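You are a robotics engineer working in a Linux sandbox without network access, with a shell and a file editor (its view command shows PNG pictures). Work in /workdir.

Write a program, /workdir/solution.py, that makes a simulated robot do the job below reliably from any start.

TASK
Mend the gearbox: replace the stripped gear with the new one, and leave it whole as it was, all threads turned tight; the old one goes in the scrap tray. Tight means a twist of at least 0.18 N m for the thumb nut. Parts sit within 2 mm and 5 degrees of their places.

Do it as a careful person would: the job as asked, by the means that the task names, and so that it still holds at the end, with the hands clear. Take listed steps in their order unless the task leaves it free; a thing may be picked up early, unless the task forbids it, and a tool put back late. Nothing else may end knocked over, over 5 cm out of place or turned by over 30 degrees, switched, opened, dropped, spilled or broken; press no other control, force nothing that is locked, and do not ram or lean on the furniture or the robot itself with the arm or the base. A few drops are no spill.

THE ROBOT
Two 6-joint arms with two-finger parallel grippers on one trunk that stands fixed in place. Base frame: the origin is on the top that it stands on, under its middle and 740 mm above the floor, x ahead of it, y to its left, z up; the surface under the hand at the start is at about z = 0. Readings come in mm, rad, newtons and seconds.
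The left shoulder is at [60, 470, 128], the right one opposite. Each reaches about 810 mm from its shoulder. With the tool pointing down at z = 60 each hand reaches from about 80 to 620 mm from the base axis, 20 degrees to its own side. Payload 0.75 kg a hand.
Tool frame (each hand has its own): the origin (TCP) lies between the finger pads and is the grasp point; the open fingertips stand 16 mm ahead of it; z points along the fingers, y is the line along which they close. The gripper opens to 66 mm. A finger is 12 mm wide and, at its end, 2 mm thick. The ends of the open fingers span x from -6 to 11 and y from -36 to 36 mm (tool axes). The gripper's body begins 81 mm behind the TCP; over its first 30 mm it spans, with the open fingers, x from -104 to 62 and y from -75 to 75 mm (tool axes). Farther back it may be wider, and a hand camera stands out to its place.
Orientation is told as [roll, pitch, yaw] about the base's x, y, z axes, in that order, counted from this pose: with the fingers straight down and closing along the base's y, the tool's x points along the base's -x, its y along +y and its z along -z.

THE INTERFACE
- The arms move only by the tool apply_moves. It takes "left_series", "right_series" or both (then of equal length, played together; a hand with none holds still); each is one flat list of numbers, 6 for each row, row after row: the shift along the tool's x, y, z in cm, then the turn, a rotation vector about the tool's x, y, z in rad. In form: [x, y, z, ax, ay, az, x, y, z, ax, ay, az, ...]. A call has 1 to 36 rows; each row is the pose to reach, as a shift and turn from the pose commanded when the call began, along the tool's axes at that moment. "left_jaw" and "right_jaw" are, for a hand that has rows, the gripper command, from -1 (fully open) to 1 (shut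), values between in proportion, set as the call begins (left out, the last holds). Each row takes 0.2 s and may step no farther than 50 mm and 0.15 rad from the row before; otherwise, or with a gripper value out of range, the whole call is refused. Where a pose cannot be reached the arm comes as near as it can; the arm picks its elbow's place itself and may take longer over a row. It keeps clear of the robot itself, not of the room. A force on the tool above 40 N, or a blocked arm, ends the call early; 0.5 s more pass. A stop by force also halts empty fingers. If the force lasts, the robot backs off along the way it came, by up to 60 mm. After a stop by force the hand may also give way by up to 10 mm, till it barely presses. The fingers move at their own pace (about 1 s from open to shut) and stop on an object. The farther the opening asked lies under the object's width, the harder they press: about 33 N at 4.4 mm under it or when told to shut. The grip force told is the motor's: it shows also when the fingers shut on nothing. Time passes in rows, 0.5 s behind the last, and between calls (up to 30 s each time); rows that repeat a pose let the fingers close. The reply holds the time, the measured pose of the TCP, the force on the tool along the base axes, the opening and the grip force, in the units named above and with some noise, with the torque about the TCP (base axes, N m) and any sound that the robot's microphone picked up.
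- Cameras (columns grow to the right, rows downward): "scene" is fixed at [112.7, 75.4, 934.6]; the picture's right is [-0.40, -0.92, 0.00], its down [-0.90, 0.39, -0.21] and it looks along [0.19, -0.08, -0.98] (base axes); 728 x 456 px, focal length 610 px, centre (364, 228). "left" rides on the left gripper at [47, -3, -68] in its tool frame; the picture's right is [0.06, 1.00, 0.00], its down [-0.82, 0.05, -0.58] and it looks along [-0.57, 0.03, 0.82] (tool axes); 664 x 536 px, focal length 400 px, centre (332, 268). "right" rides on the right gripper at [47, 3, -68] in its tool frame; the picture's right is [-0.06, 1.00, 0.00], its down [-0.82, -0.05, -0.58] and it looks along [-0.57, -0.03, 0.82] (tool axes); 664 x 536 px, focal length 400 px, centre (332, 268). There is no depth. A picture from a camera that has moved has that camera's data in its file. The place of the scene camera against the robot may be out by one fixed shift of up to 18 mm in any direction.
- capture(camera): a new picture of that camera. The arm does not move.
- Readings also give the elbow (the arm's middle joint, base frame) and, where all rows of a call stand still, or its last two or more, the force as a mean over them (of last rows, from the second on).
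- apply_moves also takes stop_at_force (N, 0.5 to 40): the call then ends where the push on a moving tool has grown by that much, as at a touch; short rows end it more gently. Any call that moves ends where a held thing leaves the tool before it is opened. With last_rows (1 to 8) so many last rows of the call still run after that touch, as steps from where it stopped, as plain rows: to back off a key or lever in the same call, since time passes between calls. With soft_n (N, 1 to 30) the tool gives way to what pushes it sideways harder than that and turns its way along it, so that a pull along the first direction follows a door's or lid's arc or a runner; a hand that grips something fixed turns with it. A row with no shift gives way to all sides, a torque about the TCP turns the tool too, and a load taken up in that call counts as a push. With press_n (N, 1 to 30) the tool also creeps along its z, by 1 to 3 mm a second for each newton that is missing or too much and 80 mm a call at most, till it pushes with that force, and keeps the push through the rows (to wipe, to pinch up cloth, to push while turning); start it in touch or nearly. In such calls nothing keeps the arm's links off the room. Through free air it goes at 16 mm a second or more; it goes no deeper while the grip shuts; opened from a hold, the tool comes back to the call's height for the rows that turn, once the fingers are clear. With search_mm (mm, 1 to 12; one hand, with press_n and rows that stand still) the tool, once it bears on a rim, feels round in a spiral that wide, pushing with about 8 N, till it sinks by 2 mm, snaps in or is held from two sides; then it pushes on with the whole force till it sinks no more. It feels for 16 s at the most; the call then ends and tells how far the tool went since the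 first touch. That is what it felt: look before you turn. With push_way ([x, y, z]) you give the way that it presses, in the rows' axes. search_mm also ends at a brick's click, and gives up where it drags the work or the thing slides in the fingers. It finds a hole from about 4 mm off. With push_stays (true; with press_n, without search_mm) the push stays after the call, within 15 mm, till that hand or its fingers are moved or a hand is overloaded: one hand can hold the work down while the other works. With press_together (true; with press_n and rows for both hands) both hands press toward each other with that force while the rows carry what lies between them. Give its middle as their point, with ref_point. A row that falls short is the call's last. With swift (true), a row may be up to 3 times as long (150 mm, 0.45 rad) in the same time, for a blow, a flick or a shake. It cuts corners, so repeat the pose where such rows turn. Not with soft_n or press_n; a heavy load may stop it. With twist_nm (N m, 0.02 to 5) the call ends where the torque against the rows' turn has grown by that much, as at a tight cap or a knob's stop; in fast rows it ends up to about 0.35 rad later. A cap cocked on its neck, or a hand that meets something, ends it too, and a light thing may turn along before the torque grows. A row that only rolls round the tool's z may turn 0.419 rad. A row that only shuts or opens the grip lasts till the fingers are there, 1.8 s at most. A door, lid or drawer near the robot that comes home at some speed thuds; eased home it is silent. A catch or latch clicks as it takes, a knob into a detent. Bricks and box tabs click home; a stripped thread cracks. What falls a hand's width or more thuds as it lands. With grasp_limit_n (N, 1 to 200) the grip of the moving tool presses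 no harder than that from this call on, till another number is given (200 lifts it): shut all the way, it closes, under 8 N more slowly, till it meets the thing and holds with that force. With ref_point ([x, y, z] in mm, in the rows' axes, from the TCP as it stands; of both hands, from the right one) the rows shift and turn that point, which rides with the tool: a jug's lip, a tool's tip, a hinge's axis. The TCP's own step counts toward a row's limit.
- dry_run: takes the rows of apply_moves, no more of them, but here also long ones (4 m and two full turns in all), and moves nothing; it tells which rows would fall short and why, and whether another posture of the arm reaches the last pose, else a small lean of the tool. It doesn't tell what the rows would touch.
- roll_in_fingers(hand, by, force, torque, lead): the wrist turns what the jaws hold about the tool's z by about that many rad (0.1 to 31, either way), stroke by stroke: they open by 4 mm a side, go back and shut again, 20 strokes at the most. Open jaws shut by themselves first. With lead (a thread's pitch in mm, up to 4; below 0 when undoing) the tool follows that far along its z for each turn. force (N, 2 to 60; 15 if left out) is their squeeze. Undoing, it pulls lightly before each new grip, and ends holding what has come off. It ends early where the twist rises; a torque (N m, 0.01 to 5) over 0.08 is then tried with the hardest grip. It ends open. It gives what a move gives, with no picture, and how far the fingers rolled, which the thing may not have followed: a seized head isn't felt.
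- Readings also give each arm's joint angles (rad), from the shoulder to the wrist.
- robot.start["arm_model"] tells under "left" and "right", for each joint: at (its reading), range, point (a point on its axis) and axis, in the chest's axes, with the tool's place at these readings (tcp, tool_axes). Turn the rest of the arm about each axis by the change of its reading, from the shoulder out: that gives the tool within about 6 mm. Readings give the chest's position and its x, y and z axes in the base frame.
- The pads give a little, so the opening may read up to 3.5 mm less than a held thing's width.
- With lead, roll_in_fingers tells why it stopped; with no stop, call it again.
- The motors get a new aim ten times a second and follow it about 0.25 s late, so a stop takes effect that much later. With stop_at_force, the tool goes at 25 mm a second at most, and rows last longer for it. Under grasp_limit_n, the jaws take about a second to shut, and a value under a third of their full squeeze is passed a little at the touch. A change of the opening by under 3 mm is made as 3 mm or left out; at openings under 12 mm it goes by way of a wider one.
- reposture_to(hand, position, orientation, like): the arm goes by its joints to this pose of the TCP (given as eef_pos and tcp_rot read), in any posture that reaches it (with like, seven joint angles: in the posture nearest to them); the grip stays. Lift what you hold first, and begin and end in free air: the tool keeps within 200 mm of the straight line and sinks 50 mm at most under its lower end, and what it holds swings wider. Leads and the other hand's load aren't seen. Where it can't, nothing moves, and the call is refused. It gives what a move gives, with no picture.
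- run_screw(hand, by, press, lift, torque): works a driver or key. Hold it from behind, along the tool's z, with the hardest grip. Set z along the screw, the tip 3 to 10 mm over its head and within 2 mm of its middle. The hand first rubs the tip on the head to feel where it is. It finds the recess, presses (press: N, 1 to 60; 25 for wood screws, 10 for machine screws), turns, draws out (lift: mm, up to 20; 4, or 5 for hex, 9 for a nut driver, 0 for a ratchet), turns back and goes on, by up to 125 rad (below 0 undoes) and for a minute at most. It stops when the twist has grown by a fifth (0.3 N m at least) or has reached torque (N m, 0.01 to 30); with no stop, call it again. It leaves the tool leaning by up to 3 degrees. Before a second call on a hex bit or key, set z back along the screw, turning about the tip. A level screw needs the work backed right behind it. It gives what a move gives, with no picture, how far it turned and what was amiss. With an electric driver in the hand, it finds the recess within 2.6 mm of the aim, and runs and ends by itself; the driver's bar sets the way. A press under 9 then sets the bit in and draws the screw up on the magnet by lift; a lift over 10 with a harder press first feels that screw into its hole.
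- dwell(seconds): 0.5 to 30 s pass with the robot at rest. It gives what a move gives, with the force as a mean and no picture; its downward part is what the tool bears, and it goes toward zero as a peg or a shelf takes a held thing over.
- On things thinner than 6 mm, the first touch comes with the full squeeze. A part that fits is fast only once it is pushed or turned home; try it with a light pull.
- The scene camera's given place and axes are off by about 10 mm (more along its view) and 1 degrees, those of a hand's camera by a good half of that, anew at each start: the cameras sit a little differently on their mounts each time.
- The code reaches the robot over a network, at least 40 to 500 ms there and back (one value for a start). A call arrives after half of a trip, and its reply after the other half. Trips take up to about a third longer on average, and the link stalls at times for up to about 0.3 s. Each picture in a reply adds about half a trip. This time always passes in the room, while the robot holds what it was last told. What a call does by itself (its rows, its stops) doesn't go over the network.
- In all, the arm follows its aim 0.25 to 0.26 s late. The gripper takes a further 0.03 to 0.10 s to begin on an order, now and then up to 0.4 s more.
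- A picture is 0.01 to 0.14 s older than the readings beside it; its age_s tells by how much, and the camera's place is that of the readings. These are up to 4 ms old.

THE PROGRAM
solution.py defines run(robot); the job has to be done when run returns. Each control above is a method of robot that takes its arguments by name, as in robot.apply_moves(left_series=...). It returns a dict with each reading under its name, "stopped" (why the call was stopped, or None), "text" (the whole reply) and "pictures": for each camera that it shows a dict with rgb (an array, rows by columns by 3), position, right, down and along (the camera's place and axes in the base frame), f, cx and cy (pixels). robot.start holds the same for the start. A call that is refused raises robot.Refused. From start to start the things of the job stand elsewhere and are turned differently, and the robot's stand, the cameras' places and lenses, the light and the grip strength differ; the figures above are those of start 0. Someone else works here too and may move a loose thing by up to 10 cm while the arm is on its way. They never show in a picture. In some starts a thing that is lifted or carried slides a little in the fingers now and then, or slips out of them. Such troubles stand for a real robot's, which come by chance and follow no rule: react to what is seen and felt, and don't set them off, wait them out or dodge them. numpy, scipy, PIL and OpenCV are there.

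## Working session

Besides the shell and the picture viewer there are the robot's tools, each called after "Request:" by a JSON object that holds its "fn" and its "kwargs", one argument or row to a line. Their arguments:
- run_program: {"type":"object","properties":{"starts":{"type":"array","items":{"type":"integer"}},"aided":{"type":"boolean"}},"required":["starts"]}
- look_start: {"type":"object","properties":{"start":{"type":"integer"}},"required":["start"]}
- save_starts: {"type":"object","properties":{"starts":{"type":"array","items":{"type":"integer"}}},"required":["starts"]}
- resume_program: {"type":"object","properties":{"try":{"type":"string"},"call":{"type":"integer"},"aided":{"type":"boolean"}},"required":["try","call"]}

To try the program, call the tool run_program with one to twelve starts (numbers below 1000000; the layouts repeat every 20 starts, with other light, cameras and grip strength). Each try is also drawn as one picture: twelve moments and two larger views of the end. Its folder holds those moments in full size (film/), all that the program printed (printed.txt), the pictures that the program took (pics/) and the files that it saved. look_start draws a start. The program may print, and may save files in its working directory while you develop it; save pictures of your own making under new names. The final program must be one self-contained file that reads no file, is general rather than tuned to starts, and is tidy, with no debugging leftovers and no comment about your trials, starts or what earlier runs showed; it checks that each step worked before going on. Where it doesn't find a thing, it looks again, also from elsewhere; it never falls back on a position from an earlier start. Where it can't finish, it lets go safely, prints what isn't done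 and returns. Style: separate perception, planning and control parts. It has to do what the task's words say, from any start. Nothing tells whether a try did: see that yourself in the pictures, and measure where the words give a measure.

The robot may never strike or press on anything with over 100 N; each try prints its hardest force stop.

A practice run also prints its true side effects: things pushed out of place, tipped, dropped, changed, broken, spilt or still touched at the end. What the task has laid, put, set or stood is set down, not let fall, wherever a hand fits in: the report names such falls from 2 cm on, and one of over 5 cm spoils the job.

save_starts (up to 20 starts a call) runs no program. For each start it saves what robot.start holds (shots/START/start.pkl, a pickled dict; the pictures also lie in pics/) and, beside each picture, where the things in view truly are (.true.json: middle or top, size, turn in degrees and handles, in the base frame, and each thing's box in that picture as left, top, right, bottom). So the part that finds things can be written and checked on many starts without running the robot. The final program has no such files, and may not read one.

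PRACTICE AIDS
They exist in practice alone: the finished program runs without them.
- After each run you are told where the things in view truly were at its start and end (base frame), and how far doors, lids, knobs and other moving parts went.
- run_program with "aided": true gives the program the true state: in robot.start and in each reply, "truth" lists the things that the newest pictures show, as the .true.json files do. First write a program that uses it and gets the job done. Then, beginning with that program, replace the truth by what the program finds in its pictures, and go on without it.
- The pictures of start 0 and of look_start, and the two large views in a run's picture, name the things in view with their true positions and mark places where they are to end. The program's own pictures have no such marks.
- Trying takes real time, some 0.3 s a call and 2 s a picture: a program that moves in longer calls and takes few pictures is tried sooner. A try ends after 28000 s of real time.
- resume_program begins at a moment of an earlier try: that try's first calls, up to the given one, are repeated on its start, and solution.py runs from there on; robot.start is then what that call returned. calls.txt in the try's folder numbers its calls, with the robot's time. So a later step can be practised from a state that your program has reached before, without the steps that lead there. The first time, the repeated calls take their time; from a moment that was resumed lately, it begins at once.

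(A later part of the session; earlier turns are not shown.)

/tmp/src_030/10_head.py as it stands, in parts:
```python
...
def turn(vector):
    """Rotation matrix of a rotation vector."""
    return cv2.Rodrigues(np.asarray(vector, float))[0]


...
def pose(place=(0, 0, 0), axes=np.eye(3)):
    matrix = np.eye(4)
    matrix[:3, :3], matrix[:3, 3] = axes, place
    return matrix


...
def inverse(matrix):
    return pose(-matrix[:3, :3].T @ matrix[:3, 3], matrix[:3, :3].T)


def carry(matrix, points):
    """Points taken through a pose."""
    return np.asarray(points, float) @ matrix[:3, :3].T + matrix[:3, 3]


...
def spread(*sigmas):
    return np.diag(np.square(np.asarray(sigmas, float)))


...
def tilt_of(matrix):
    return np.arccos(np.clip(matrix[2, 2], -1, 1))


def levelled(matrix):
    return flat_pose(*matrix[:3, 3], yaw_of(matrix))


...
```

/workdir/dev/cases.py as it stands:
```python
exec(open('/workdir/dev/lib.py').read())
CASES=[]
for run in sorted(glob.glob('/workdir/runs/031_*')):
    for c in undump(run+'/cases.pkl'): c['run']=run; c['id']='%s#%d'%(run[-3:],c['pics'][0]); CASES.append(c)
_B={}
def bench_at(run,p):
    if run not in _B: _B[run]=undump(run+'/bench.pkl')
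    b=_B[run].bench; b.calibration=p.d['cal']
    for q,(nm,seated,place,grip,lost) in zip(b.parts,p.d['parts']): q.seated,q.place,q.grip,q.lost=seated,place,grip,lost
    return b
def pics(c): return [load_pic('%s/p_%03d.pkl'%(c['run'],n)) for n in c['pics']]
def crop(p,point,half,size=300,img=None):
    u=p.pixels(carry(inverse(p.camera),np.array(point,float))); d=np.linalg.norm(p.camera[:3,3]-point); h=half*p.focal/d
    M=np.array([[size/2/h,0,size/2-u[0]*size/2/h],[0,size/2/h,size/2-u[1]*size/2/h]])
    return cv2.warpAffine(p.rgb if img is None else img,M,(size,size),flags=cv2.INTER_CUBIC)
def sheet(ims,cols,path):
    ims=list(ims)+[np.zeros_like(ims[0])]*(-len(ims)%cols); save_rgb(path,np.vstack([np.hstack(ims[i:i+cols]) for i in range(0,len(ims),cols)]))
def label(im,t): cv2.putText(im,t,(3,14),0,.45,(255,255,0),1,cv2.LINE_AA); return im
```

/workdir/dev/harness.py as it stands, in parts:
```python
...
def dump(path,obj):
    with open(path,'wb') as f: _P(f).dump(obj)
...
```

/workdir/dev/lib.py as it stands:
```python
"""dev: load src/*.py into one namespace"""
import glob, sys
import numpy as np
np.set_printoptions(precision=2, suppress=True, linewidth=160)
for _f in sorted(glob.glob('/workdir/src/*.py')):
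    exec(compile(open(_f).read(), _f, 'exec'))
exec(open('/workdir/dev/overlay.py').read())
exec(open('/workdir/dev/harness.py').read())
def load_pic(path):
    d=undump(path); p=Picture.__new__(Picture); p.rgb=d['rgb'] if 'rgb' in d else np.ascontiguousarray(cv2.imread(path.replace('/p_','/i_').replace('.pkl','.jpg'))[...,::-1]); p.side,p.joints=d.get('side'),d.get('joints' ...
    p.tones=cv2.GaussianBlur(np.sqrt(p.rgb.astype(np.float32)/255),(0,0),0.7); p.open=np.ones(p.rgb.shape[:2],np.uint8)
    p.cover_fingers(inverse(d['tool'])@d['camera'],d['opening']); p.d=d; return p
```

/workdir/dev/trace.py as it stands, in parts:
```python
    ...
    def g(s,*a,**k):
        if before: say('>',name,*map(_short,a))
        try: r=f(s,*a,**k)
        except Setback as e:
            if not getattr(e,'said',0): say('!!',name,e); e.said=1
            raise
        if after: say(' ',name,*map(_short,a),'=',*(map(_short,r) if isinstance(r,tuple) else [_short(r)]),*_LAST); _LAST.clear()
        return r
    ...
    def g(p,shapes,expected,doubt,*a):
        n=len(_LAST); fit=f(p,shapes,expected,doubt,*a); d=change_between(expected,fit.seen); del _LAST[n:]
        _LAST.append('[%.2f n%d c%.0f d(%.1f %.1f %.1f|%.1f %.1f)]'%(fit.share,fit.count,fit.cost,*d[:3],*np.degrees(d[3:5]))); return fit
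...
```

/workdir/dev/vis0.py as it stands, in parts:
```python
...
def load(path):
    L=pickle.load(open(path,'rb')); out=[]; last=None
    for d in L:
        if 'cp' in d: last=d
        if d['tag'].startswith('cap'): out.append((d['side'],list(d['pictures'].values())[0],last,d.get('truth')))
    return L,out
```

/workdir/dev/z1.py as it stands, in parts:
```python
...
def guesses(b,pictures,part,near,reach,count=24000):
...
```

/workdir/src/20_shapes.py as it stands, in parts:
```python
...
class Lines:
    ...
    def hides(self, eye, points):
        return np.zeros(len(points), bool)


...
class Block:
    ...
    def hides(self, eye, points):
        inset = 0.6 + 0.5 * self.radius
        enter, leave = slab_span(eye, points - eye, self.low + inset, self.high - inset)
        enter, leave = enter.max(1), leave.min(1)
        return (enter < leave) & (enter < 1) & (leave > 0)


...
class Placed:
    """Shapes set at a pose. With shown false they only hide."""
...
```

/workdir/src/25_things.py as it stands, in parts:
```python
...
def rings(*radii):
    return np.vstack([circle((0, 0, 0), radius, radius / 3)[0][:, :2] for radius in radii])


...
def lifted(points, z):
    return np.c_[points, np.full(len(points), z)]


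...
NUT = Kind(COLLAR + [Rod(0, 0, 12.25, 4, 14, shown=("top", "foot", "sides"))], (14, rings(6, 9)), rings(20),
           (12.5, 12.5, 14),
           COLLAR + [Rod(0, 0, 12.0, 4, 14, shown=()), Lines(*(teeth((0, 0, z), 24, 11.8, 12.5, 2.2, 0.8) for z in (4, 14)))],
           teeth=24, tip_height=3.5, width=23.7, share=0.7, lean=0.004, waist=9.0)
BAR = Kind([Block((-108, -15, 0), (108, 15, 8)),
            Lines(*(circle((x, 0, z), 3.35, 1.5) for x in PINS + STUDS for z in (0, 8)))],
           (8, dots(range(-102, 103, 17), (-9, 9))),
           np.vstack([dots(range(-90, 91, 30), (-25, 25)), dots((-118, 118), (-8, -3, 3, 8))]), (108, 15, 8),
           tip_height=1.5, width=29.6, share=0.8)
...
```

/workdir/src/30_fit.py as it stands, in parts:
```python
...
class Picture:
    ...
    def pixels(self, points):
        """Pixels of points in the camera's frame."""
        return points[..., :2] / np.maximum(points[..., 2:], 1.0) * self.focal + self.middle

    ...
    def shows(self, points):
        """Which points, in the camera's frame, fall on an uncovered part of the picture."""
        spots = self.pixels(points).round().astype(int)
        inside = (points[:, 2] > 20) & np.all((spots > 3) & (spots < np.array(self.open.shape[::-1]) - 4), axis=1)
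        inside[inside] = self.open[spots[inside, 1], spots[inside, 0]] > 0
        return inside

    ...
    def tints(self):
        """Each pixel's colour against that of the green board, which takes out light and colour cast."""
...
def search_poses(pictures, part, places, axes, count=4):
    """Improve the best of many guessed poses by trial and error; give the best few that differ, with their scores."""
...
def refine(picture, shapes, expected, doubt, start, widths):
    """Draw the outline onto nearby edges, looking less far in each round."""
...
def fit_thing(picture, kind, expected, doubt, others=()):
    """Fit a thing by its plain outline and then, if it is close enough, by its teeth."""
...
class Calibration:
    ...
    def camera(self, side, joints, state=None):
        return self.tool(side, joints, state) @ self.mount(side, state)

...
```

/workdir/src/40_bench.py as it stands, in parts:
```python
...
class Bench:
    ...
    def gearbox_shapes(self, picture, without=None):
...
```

```bash
cd /workdir; cat > dev/z2.py <<'E'
exec(open('/workdir/dev/z1.py').read().split("def one(c)")[0])
def rough(c):
    P=pics(c); b=bench_at(c['run'],P[0]); part=[q for q in b.parts if q.name==c['part']][0]
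    use=P[:3] if c['id']!='114#125' else P[-2:]
    return search_poses(use,part,*guesses(b,use,part,c['drop'] if c['id']!='114#125' else pose(c['truth']['centre']),90,12000),count=12)
if __name__=='__main__':
    cv2.setNumThreads(1)
    with Pool(2) as pool: R=pool.map(rough,CASES)
    pickle.dump({c['id']:r for c,r in zip(CASES,R)},open('/workdir/dev/rough.pkl','wb'))
E
OMP_NUM_THREADS=1 timeout 550 python3 dev/z2.py
cat > dev/z3.py <<'E'
exec(open('/workdir/dev/cases.py').read())
from multiprocessing import Pool
R=pickle.load(open('/workdir/dev/rough.pkl','rb'))
def follow(b,pictures,part,where):
    kind=part.kind; doubt=spread(4,4,4,.2,.2,.05); out=[]
    for k,picture in enumerate(pictures+pictures[:1]):
        others=[Placed(b.gearbox_shapes(picture,part),inverse(where)@b.gearbox,shown=False)]
        seen=inverse(picture.camera)@where
        fit=refine(picture,kind.shapes+others,seen,doubt,seen,(8,5.5,4,2.5,1.5) if k==0 else (4,2.5,1.5,1.5))
        where,doubt=picture.camera@fit.seen,fit.doubt+spread(.8,.8,.8,.02,.02,.02); out.append(fit)
    out=out[1:]
    return sum(f.count*(f.share-.35)-f.cost for f in out),where,out
def starts(part,guess):
    w=part.kind.waist*Z; mid=carry(guess,w); A=[guess[:3,:3],levelled(guess)[:3,:3]]
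    if part.kind.teeth: A+=[a@turn(np.pi*X) for a in A]
    if part.kind is NUT: A+=[turn(k*np.pi/6*Z)@turn(np.pi/2*X) for k in range(12)]
    return [pose(mid,a)@pose(-w) for a in A]
def one(c):
    P=pics(c); b=bench_at(c['run'],P[0]); part=[q for q in b.parts if q.name==c['part']][0]; t=c['truth']; t0=time.time()
    G=[g for g,s in R[c['id']] if np.linalg.norm(g[:3,3]-t['centre'])<25]
    if not G: return c['id']+' none'
    use=P[-2:] if part.kind.teeth else P[:3]
    F=sorted((follow(b,use,part,s) for s in starts(part,G[0])),key=lambda r:-r[0]); o=''; shown=[]
    for m,w,fits in F:
        if all(w[:3,2]@s<.8 for s in shown) and len(shown)<2:
            shown.append(w[:3,2]); o+=' | %3.0f s%.2f d%2.0f t%3.0f'%(m,np.mean([f.share for f in fits]),np.linalg.norm(carry(w,part.kind.size[2]/2*Z)-t['centre']),np.degrees(tilt_of(w)))
    return '%s %-9s t%3d%s %s'%(c['id'],c['part'][:9],t['tilt'],o,'BAD' if abs(np.degrees(tilt_of(F[0][1]))-t['tilt'])>6 else '')
if __name__=='__main__':
    cv2.setNumThreads(1)
    with Pool(2) as pool:
        for l in pool.imap(one,[c for c in CASES if len(sys.argv)<2 or any(a in c['id']+c['part'] for a in sys.argv[1:])]): print(l)
E
OMP_NUM_THREADS=1 timeout 550 python3 dev/z3.py > /tmp/o.txt; grep nut /tmp/o.txt; grep -v nut /tmp/o.txt | grep -v "t  0 |.*[0-9] $"; grep -c . /tmp/o.txt
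```

```text
113#125 left nut  t180 | 198 s0.98 d 5 t175 | 157 s0.85 d 6 t 85 
114#125 left nut  t180 | 195 s0.97 d 3 t174 | 148 s0.85 d 8 t 87 
114#247 right nut t  0 | 147 s1.00 d 3 t 12 | 142 s0.80 d 6 t 82 BAD
117#135 left nut  t180 | 188 s0.94 d 5 t174 | 169 s0.89 d 3 t 85 BAD
117#250 right nut t  0 | 148 s1.00 d 3 t 12 | 130 s0.77 d 5 t169 BAD
117#278 right nut t  0 | 145 s0.99 d 2 t  5 | 133 s0.78 d 2 t174 
117#307 right nut t  0 | 147 s1.00 d 3 t 11 | 133 s0.78 d 5 t170 BAD
117#338 right nut t  0 | 146 s1.00 d 4 t  7 | 129 s0.74 d10 t 84 BAD
120#141 left nut  t  0 | 148 s1.01 d 5 t  9 | 136 s0.77 d 7 t 80 BAD
120#172 left nut  t180 | 184 s0.93 d 6 t172 | 160 s0.86 d 6 t 86 BAD
120#288 right nut t  0 | 143 s0.99 d 6 t  6 | 136 s0.76 d11 t 85 
120#318 right nut t  0 | 146 s0.99 d 5 t  7 | 135 s0.78 d 7 t173 BAD
120#344 right nut t  0 | 147 s0.99 d 5 t  2 | 126 s0.76 d 5 t175 
121#123 left nut  t  0 | 141 s0.98 d 4 t 11 | 127 s0.77 d 7 t171 BAD
121#152 left nut  t  0 | 139 s0.97 d 4 t  8 | 126 s0.76 d 7 t172 BAD
121#184 left nut  t180 | 165 s0.89 d 4 t173 | 136 s0.81 d 4 t 91 BAD
124#117 left nut  t  0 | 143 s0.96 d 2 t  0 | 122 s0.75 d 6 t 83 
126#122 left nut  t 90 | 179 s0.98 d 4 t 92 | 170 s0.84 d 4 t 81 
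126#231 right nut t  0 | 149 s1.01 d 3 t  9 | 139 s0.80 d 5 t167 BAD
126#258 right nut t180 | 185 s0.94 d 3 t173 | 153 s0.84 d 6 t 87 BAD
128#125 left nut  t 90 | 188 s0.97 d 4 t 97 | 161 s0.84 d 6 t 82 BAD
128#249 right nut t  0 | 154 s1.03 d 5 t 10 | 149 s0.82 d 6 t170 BAD
128#287 right nut t  0 | 151 s1.02 d 6 t 12 | 143 s0.77 d10 t 84 BAD
128#318 right nut t  0 | 151 s0.81 d10 t 80 | 151 s1.02 d 6 t  8 BAD
129#134 left nut  t  0 | 153 s1.01 d 5 t  2 | 139 s0.78 d 6 t178 
135#148 left nut  t  0 | 153 s1.03 d 6 t 10 | 143 s0.81 d 7 t171 BAD
135#173 left nut  t  0 | 155 s1.01 d 6 t  0 | 134 s0.78 d 8 t 80 
113#227 none
113#317 bar       t  0 | 472 s0.98 d 3 t 10 BAD
113#388 red gear  t  0 | 132 s0.87 d14 t177 | 132 s0.88 d 2 t  4 BAD
113#410 red gear  t  0 | 127 s0.86 d15 t179 | 124 s0.85 d 4 t  6 BAD
113#597 stripped  t180 | 150 s0.93 d 9 t177 | 131 s0.89 d 5 t  8 
113#622 new gear  t 10 | 127 s0.79 d 2 t  9 | 119 s0.78 d14 t170 
113#677 new gear  t  0 |  98 s0.73 d13 t161 |  94 s0.77 d 3 t  3 BAD
121#308 none
121#398 bar       t 41 | 273 s0.71 d 4 t 28 BAD
121#453 red gear  t 59 | 145 s0.91 d 5 t 59 | 128 s0.79 d14 t121 
121#503 blue gear t  9 | 163 s0.92 d 4 t  9 | 152 s0.88 d12 t172 
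121#532 blue gear t  9 | 167 s0.92 d 3 t  6 | 158 s0.89 d11 t177 
121#587 stripped  t 20 | 143 s0.84 d18 t162 | 137 s0.82 d 6 t 11 BAD
121#614 stripped  t 28 | 128 s0.87 d 9 t 29 | 108 s0.72 d16 t176 
121#642 new gear  t 16 | 131 s0.84 d 7 t 16 | 116 s0.77 d11 t168 
121#699 new gear  t  4 | 125 s0.81 d 6 t  4 | 115 s0.76 d10 t178 
121#724 new gear  t146 | 149 s0.87 d 6 t147 | 100 s0.73 d17 t 26 
71
```

```bash
cd /workdir; cat > dev/z3.py <<'E'
exec(open('/workdir/dev/cases.py').read())
from multiprocessing import Pool
R=pickle.load(open('/workdir/dev/rough.pkl','rb'))
def follow(b,pictures,part,where,lean):
    kind=part.kind; doubt=spread(4,4,4,lean,lean,.05); out=[]
    for k,picture in enumerate(pictures+pictures):
        others=[Placed(b.gearbox_shapes(picture,part),inverse(where)@b.gearbox,shown=False)]
        seen=inverse(picture.camera)@where
        if k<len(pictures): fit=refine(picture,kind.shapes+others,seen,doubt,seen,(8,5.5,4,2.5,1.5) if k==0 else (4,2.5,1.5))
        else: fit=fit_thing(picture,kind,seen,doubt,others)
        where,doubt=picture.camera@fit.seen,fit.doubt+spread(.8,.8,.8,lean/10,lean/10,.02); out.append(fit)
    out=out[len(pictures):]
    return sum(f.count*(f.share-.55)-f.cost for f in out)-(10 if lean>.1 else 0),where,out
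def starts(part,guess):
    w=part.kind.waist*Z; mid=carry(guess,w); A=[(guess[:3,:3],.2),(levelled(guess)[:3,:3],.01)]
    if part.kind.teeth: A+=[(a@turn(np.pi*X),l) for a,l in A]
    if part.kind is NUT: A+=[(turn(k*np.pi/6*Z)@turn(np.pi/2*X),.2) for k in range(12)]
    return [(pose(mid,a)@pose(-w),l) for a,l in A]
def one(c):
    P=pics(c); b=bench_at(c['run'],P[0]); part=[q for q in b.parts if q.name==c['part']][0]; t=c['truth']; t0=time.time()
    G=[g for g,s in R[c['id']] if np.linalg.norm(g[:3,3]-t['centre'])<25]
    if not G: return c['id']+' none'
    use=P[-2:] if part.kind.teeth else P[:3]
    F=sorted((follow(b,use,part,*s) for s in starts(part,G[0])),key=lambda r:-r[0]); o=''; shown=[]
    for m,w,fits in F:
        if all(w[:3,2]@s<.8 for s in shown) and len(shown)<2:
            shown.append(w[:3,2]); o+=' | %3.0f s%.2f d%2.0f t%3.0f'%(m,np.mean([f.share for f in fits]),np.linalg.norm(carry(w,part.kind.size[2]/2*Z)-t['centre']),np.degrees(tilt_of(w)))
    return '%s %-9s t%3d%s %s'%(c['id'],c['part'][:9],t['tilt'],o,'BAD' if abs(np.degrees(tilt_of(F[0][1]))-t['tilt'])>6 else '')
if __name__=='__main__':
    cv2.setNumThreads(1)
    with Pool(2) as pool:
        for l in pool.imap(one,[c for c in CASES if len(sys.argv)<2 or any(a in c['id']+c['part'] for a in sys.argv[1:])]): print(l)
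E
OMP_NUM_THREADS=1 timeout 550 python3 dev/z3.py > /tmp/o.txt; grep nut /tmp/o.txt; grep -v "nut" /tmp/o.txt | grep "gear\|strip\|BAD"
```

```text
113#125 left nut  t180 | 113 s0.91 d 6 t179 |  89 s0.94 d 3 t  1 
114#125 left nut  t180 | 112 s0.90 d 3 t180 |  81 s0.90 d 5 t  0 
114#247 right nut t  0 |  82 s0.97 d 3 t 11 |  43 s0.73 d 5 t169 BAD
117#135 left nut  t180 | 104 s0.87 d 5 t179 |  90 s0.94 d 4 t  0 
117#250 right nut t  0 |  88 s0.93 d 3 t  1 |  42 s0.73 d 6 t170 
117#278 right nut t  0 |  89 s0.93 d 2 t  1 |  48 s0.70 d 3 t179 
117#307 right nut t  0 |  87 s0.93 d 3 t  1 |  42 s0.73 d 5 t170 
117#338 right nut t  0 |  85 s0.92 d 5 t  1 |  39 s0.68 d 8 t179 
120#141 left nut  t  0 |  89 s0.94 d 5 t  1 |  49 s0.75 d 7 t169 
120#172 left nut  t180 | 102 s0.87 d 5 t179 |  88 s0.93 d 4 t  0 
120#288 right nut t  0 |  83 s0.92 d 6 t  1 |  40 s0.68 d 8 t179 
120#318 right nut t  0 |  85 s0.92 d 6 t  1 |  46 s0.70 d 8 t179 
120#344 right nut t  0 |  91 s0.95 d 5 t  0 |  78 s0.73 d 6 t179 
121#123 left nut  t  0 |  71 s0.93 d 3 t 11 |  35 s0.71 d 6 t170 BAD
121#152 left nut  t  0 |  66 s0.85 d 4 t  1 |  24 s0.64 d 7 t179 
121#184 left nut  t180 |  78 s0.80 d 4 t179 |  68 s0.92 d 4 t  9 
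124#117 left nut  t  0 |  78 s0.89 d 2 t  0 |  67 s0.71 d 3 t179 
126#122 left nut  t 90 | 100 s0.94 d 3 t 92 |  54 s0.78 d 3 t 80 
126#231 right nut t  0 |  88 s0.93 d 3 t  1 |  48 s0.75 d 5 t168 
126#258 right nut t180 | 104 s0.88 d 3 t179 |  87 s0.92 d 3 t  0 
128#125 left nut  t 90 |  93 s0.90 d 5 t 97 |  57 s0.76 d 6 t 81 BAD
128#249 right nut t  0 |  98 s0.98 d 6 t  1 |  59 s0.74 d 7 t179 
128#287 right nut t  0 |  94 s0.96 d 6 t  0 |  54 s0.72 d 7 t179 
128#318 right nut t  0 |  94 s0.96 d 6 t  0 |  55 s0.72 d 7 t179 
129#134 left nut  t  0 | 103 s0.79 d 6 t180 | 100 s0.98 d 4 t  0 BAD
135#148 left nut  t  0 |  95 s0.96 d 6 t  1 |  53 s0.72 d 6 t179 
135#173 left nut  t  0 | 100 s0.98 d 5 t  0 |  91 s0.76 d 7 t180 
113#388 red gear  t  0 | 205 s0.98 d 3 t  0 | 189 s0.94 d13 t180 
113#410 red gear  t  0 | 206 s0.98 d 3 t  0 | 189 s0.94 d13 t180 
113#440 red gear  t  0 | 231 s0.99 d 5 t  0 | 204 s0.94 d12 t180 
113#474 red gear  t  0 | 216 s0.97 d 5 t  0 | 195 s0.93 d12 t180 
113#498 blue gear t  0 | 185 s0.95 d 4 t  0 | 177 s0.93 d13 t180 
113#540 blue gear t  0 | 220 s0.98 d 4 t  0 | 197 s0.93 d12 t180 
113#572 blue gear t  0 | 221 s0.97 d 3 t  0 | 196 s0.93 d12 t180 
113#597 stripped  t180 |  97 s0.81 d 3 t180 |  65 s0.75 d13 t  0 
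113#622 new gear  t 10 | 206 s0.97 d 3 t  9 | 170 s0.91 d13 t170 
113#651 new gear  t  0 | 217 s0.98 d 4 t  0 | 188 s0.93 d12 t180 
113#677 new gear  t  0 | 197 s0.98 d 3 t  0 | 167 s0.94 d13 t180 
117#425 red gear  t  0 | 222 s0.98 d 4 t  0 | 196 s0.93 d12 t180 
117#453 red gear  t  0 | 203 s0.98 d 3 t  0 | 185 s0.95 d13 t180 
121#398 bar       t 41 |  55 s0.66 d 4 t 27 BAD
121#424 red gear  t  0 | 186 s0.91 d 3 t  0 | 162 s0.87 d14 t179 
121#453 red gear  t 59 |  68 s0.73 d 4 t 59 |  38 s0.65 d15 t122 
121#477 blue gear t  0 | 207 s0.95 d 4 t  0 | 186 s0.91 d12 t180 
121#503 blue gear t  9 | 196 s0.95 d 4 t  9 | 177 s0.91 d12 t172 
121#532 blue gear t  9 | 200 s0.95 d 4 t  8 | 158 s0.87 d11 t178 
121#562 blue gear t  0 | 206 s0.95 d 4 t  0 | 185 s0.91 d12 t180 
121#587 stripped  t 20 |  89 s0.78 d13 t163 |  74 s0.73 d 3 t 10 BAD
121#614 stripped  t 28 |  58 s0.77 d 2 t 28 |  34 s0.71 d14 t152 
121#642 new gear  t 16 | 185 s0.94 d 4 t 17 | 134 s0.86 d13 t164 
121#670 new gear  t  0 | 193 s0.96 d 4 t  0 | 178 s0.92 d13 t180 
121#699 new gear  t  4 | 182 s0.93 d 4 t  5 | 150 s0.85 d12 t179 
121#724 new gear  t146 | 204 s0.98 d 4 t146 | 129 s0.87 d15 t 34 
126#425 red gear  t  0 | 191 s0.96 d 2 t  0 | 170 s0.91 d13 t180 
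128#443 red gear  t  0 | 207 s0.96 d 6 t  0 | 182 s0.91 d12 t180 
```

```bash
cd /workdir; python3 - <<'E'
s=open('dev/z3.py').read()
s=s.replace('''def follow(''','''def contrast(picture,part,where,others):
    kind=part.kind
    if not kind.teeth: return 0
    dark=np.vstack([lifted(rings(1.8),z) for z in (0,kind.size[2])]+([lifted(rings(6.3),2)] if kind is NUT else []))
    light=np.vstack([lifted(rings(4.7),z) for z in (0,kind.size[2])])
    seen=inverse(picture.camera)@where; eye=inverse(seen)[:3,3]; v=[]
    for p in (light,dark):
        p=p[picture.shows(carry(seen,p))&~np.any([s.hides(eye,p) for s in kind.shapes+others],axis=0)]
        if not len(p): return 0
        c,r=picture.pixels(carry(seen,p)).round().astype(int).T; v.append(picture.tints[r,c,2])
    return np.clip(np.median(v[0])-v[1],0,.5).mean()*2
def follow(''')
s=s.replace("out.append(fit)\n","out.append(fit); fit.con=contrast(picture,part,where,others)\n")
s=s.replace("f.count*(f.share-.55)-f.cost","f.count*(f.share-.55)-f.cost+CW*f.con").replace("R=pickle","CW=30\nR=pickle")
s=s.replace("s%.2f d","s%.2f k%.2f d").replace("np.mean([f.share for f in fits]),","np.mean([f.share for f in fits]),np.mean([f.con for f in fits]),")
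s=s.replace("    if part.kind is NUT: A+=","    if part.kind is BAR: A+=[(guess[:3,:3]@turn(r*X),.2) for r in (-.4,.4,-.8,.8,1.4)]\n    if part.kind is NUT: A+=")
open('dev/z3.py','w').write(s)
E
OMP_NUM_THREADS=1 timeout 550 python3 dev/z3.py > /tmp/o.txt; grep nut /tmp/o.txt; grep -v "nut" /tmp/o.txt | grep "strip\|BAD\|121#\|113#3"
```

```text
113#125 left nut  t180 | 151 s0.91 k0.63 d 6 t179 | 149 s0.94 k1.00 d 3 t  1 
114#125 left nut  t180 | 152 s0.90 k0.66 d 3 t180 | 140 s0.90 k0.99 d 5 t  0 
114#247 right nut t  0 | 142 s0.97 k1.00 d 3 t 11 |  77 s0.69 k0.59 d 6 t179 BAD
117#135 left nut  t180 | 150 s0.94 k1.00 d 4 t  0 | 143 s0.87 k0.65 d 5 t179 BAD
117#250 right nut t  0 | 148 s0.93 k1.00 d 3 t  1 |  74 s0.73 k0.53 d 6 t170 
117#278 right nut t  0 | 149 s0.93 k1.00 d 2 t  1 |  83 s0.70 k0.59 d 3 t179 
117#307 right nut t  0 | 147 s0.93 k1.00 d 3 t  1 |  75 s0.68 k0.58 d 6 t179 
117#338 right nut t  0 | 145 s0.92 k1.00 d 5 t  1 |  74 s0.68 k0.59 d 8 t179 
120#141 left nut  t  0 | 149 s0.94 k1.00 d 5 t  1 |  82 s0.75 k0.55 d 7 t169 
120#172 left nut  t180 | 148 s0.93 k1.00 d 4 t  0 | 139 s0.87 k0.63 d 5 t179 BAD
120#288 right nut t  0 | 143 s0.92 k1.00 d 6 t  1 |  76 s0.68 k0.60 d 8 t179 
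120#318 right nut t  0 | 145 s0.92 k1.00 d 6 t  1 |  82 s0.70 k0.59 d 8 t179 
120#344 right nut t  0 | 145 s0.95 k0.90 d 5 t  0 | 116 s0.73 k0.63 d 6 t179 
121#123 left nut  t  0 | 131 s0.93 k1.00 d 3 t 11 |  67 s0.71 k0.54 d 6 t170 BAD
121#152 left nut  t  0 | 126 s0.85 k1.00 d 4 t  1 |  60 s0.64 k0.59 d 7 t179 
121#184 left nut  t180 | 125 s0.92 k0.96 d 4 t  9 | 116 s0.80 k0.64 d 4 t179 BAD
124#117 left nut  t  0 | 131 s0.89 k0.88 d 2 t  0 | 108 s0.71 k0.70 d 3 t179 
126#122 left nut  t 90 | 109 s0.94 k0.14 d 3 t 92 |  66 s0.78 k0.19 d 3 t 80 
126#231 right nut t  0 | 148 s0.93 k1.00 d 3 t  1 |  82 s0.70 k0.60 d 6 t179 
126#258 right nut t180 | 147 s0.92 k1.00 d 3 t  0 | 143 s0.88 k0.66 d 3 t179 BAD
128#125 left nut  t 90 |  97 s0.90 k0.06 d 5 t 97 |  68 s0.74 k0.40 d 6 t 97 BAD
128#249 right nut t  0 | 158 s0.98 k1.00 d 6 t  1 |  95 s0.74 k0.59 d 7 t179 
128#287 right nut t  0 | 154 s0.96 k1.00 d 6 t  0 |  89 s0.72 k0.58 d 7 t179 
128#318 right nut t  0 | 154 s0.96 k1.00 d 6 t  0 |  90 s0.72 k0.59 d 7 t179 
129#134 left nut  t  0 | 160 s0.98 k1.00 d 4 t  0 | 126 s0.79 k0.39 d 6 t180 
135#148 left nut  t  0 | 155 s0.96 k1.00 d 6 t  1 |  89 s0.72 k0.60 d 6 t179 
135#173 left nut  t  0 | 160 s0.98 k0.99 d 5 t  0 | 121 s0.76 k0.50 d 7 t180 
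113#317 bar       t  0 | 321 s0.95 k0.00 d 3 t  1 
113#343 bar       t  0 | 313 s0.95 k0.00 d 4 t  1 
113#388 red gear  t  0 | 224 s0.98 k0.32 d 3 t  0 | 189 s0.94 k0.00 d13 t180 
113#597 stripped  t180 | 157 s0.81 k1.00 d 3 t180 |  96 s0.68 k0.89 d 7 t 10 
121#308 none
121#332 bar       t  0 | 296 s0.95 k0.00 d 3 t  1 
121#364 bar       t  0 | 252 s0.89 k0.00 d 2 t  1 
121#398 bar       t 41 | 237 s0.86 k0.00 d 3 t 40 | -20 s0.61 k0.00 d 2 t 24 
121#424 red gear  t  0 | 246 s0.91 k1.00 d 3 t  0 | 163 s0.87 k0.03 d14 t179 
121#453 red gear  t 59 | 100 s0.73 k0.54 d 4 t 59 |  39 s0.65 k0.02 d15 t122 
121#477 blue gear t  0 | 267 s0.95 k1.00 d 4 t  0 | 207 s0.91 k0.35 d12 t180 
121#503 blue gear t  9 | 256 s0.95 k1.00 d 4 t  9 | 194 s0.91 k0.28 d12 t172 
121#532 blue gear t  9 | 260 s0.95 k1.00 d 4 t  8 | 196 s0.87 k0.63 d11 t178 
121#562 blue gear t  0 | 266 s0.95 k1.00 d 4 t  0 | 206 s0.91 k0.35 d12 t180 
121#587 stripped  t 20 | 108 s0.78 k0.32 d13 t163 |  99 s0.73 k0.40 d 3 t 10 BAD
121#614 stripped  t 28 | 118 s0.77 k1.00 d 2 t 28 |  60 s0.71 k0.43 d14 t152 
121#642 new gear  t 16 | 245 s0.94 k1.00 d 4 t 17 | 140 s0.86 k0.10 d13 t164 
121#670 new gear  t  0 | 214 s0.96 k0.36 d 4 t  0 | 178 s0.92 k0.00 d13 t180 
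121#699 new gear  t  4 | 242 s0.93 k1.00 d 4 t  5 | 170 s0.85 k0.34 d12 t179 
121#724 new gear  t146 | 264 s0.98 k1.00 d 4 t146 | 138 s0.87 k0.15 d15 t 34 
```

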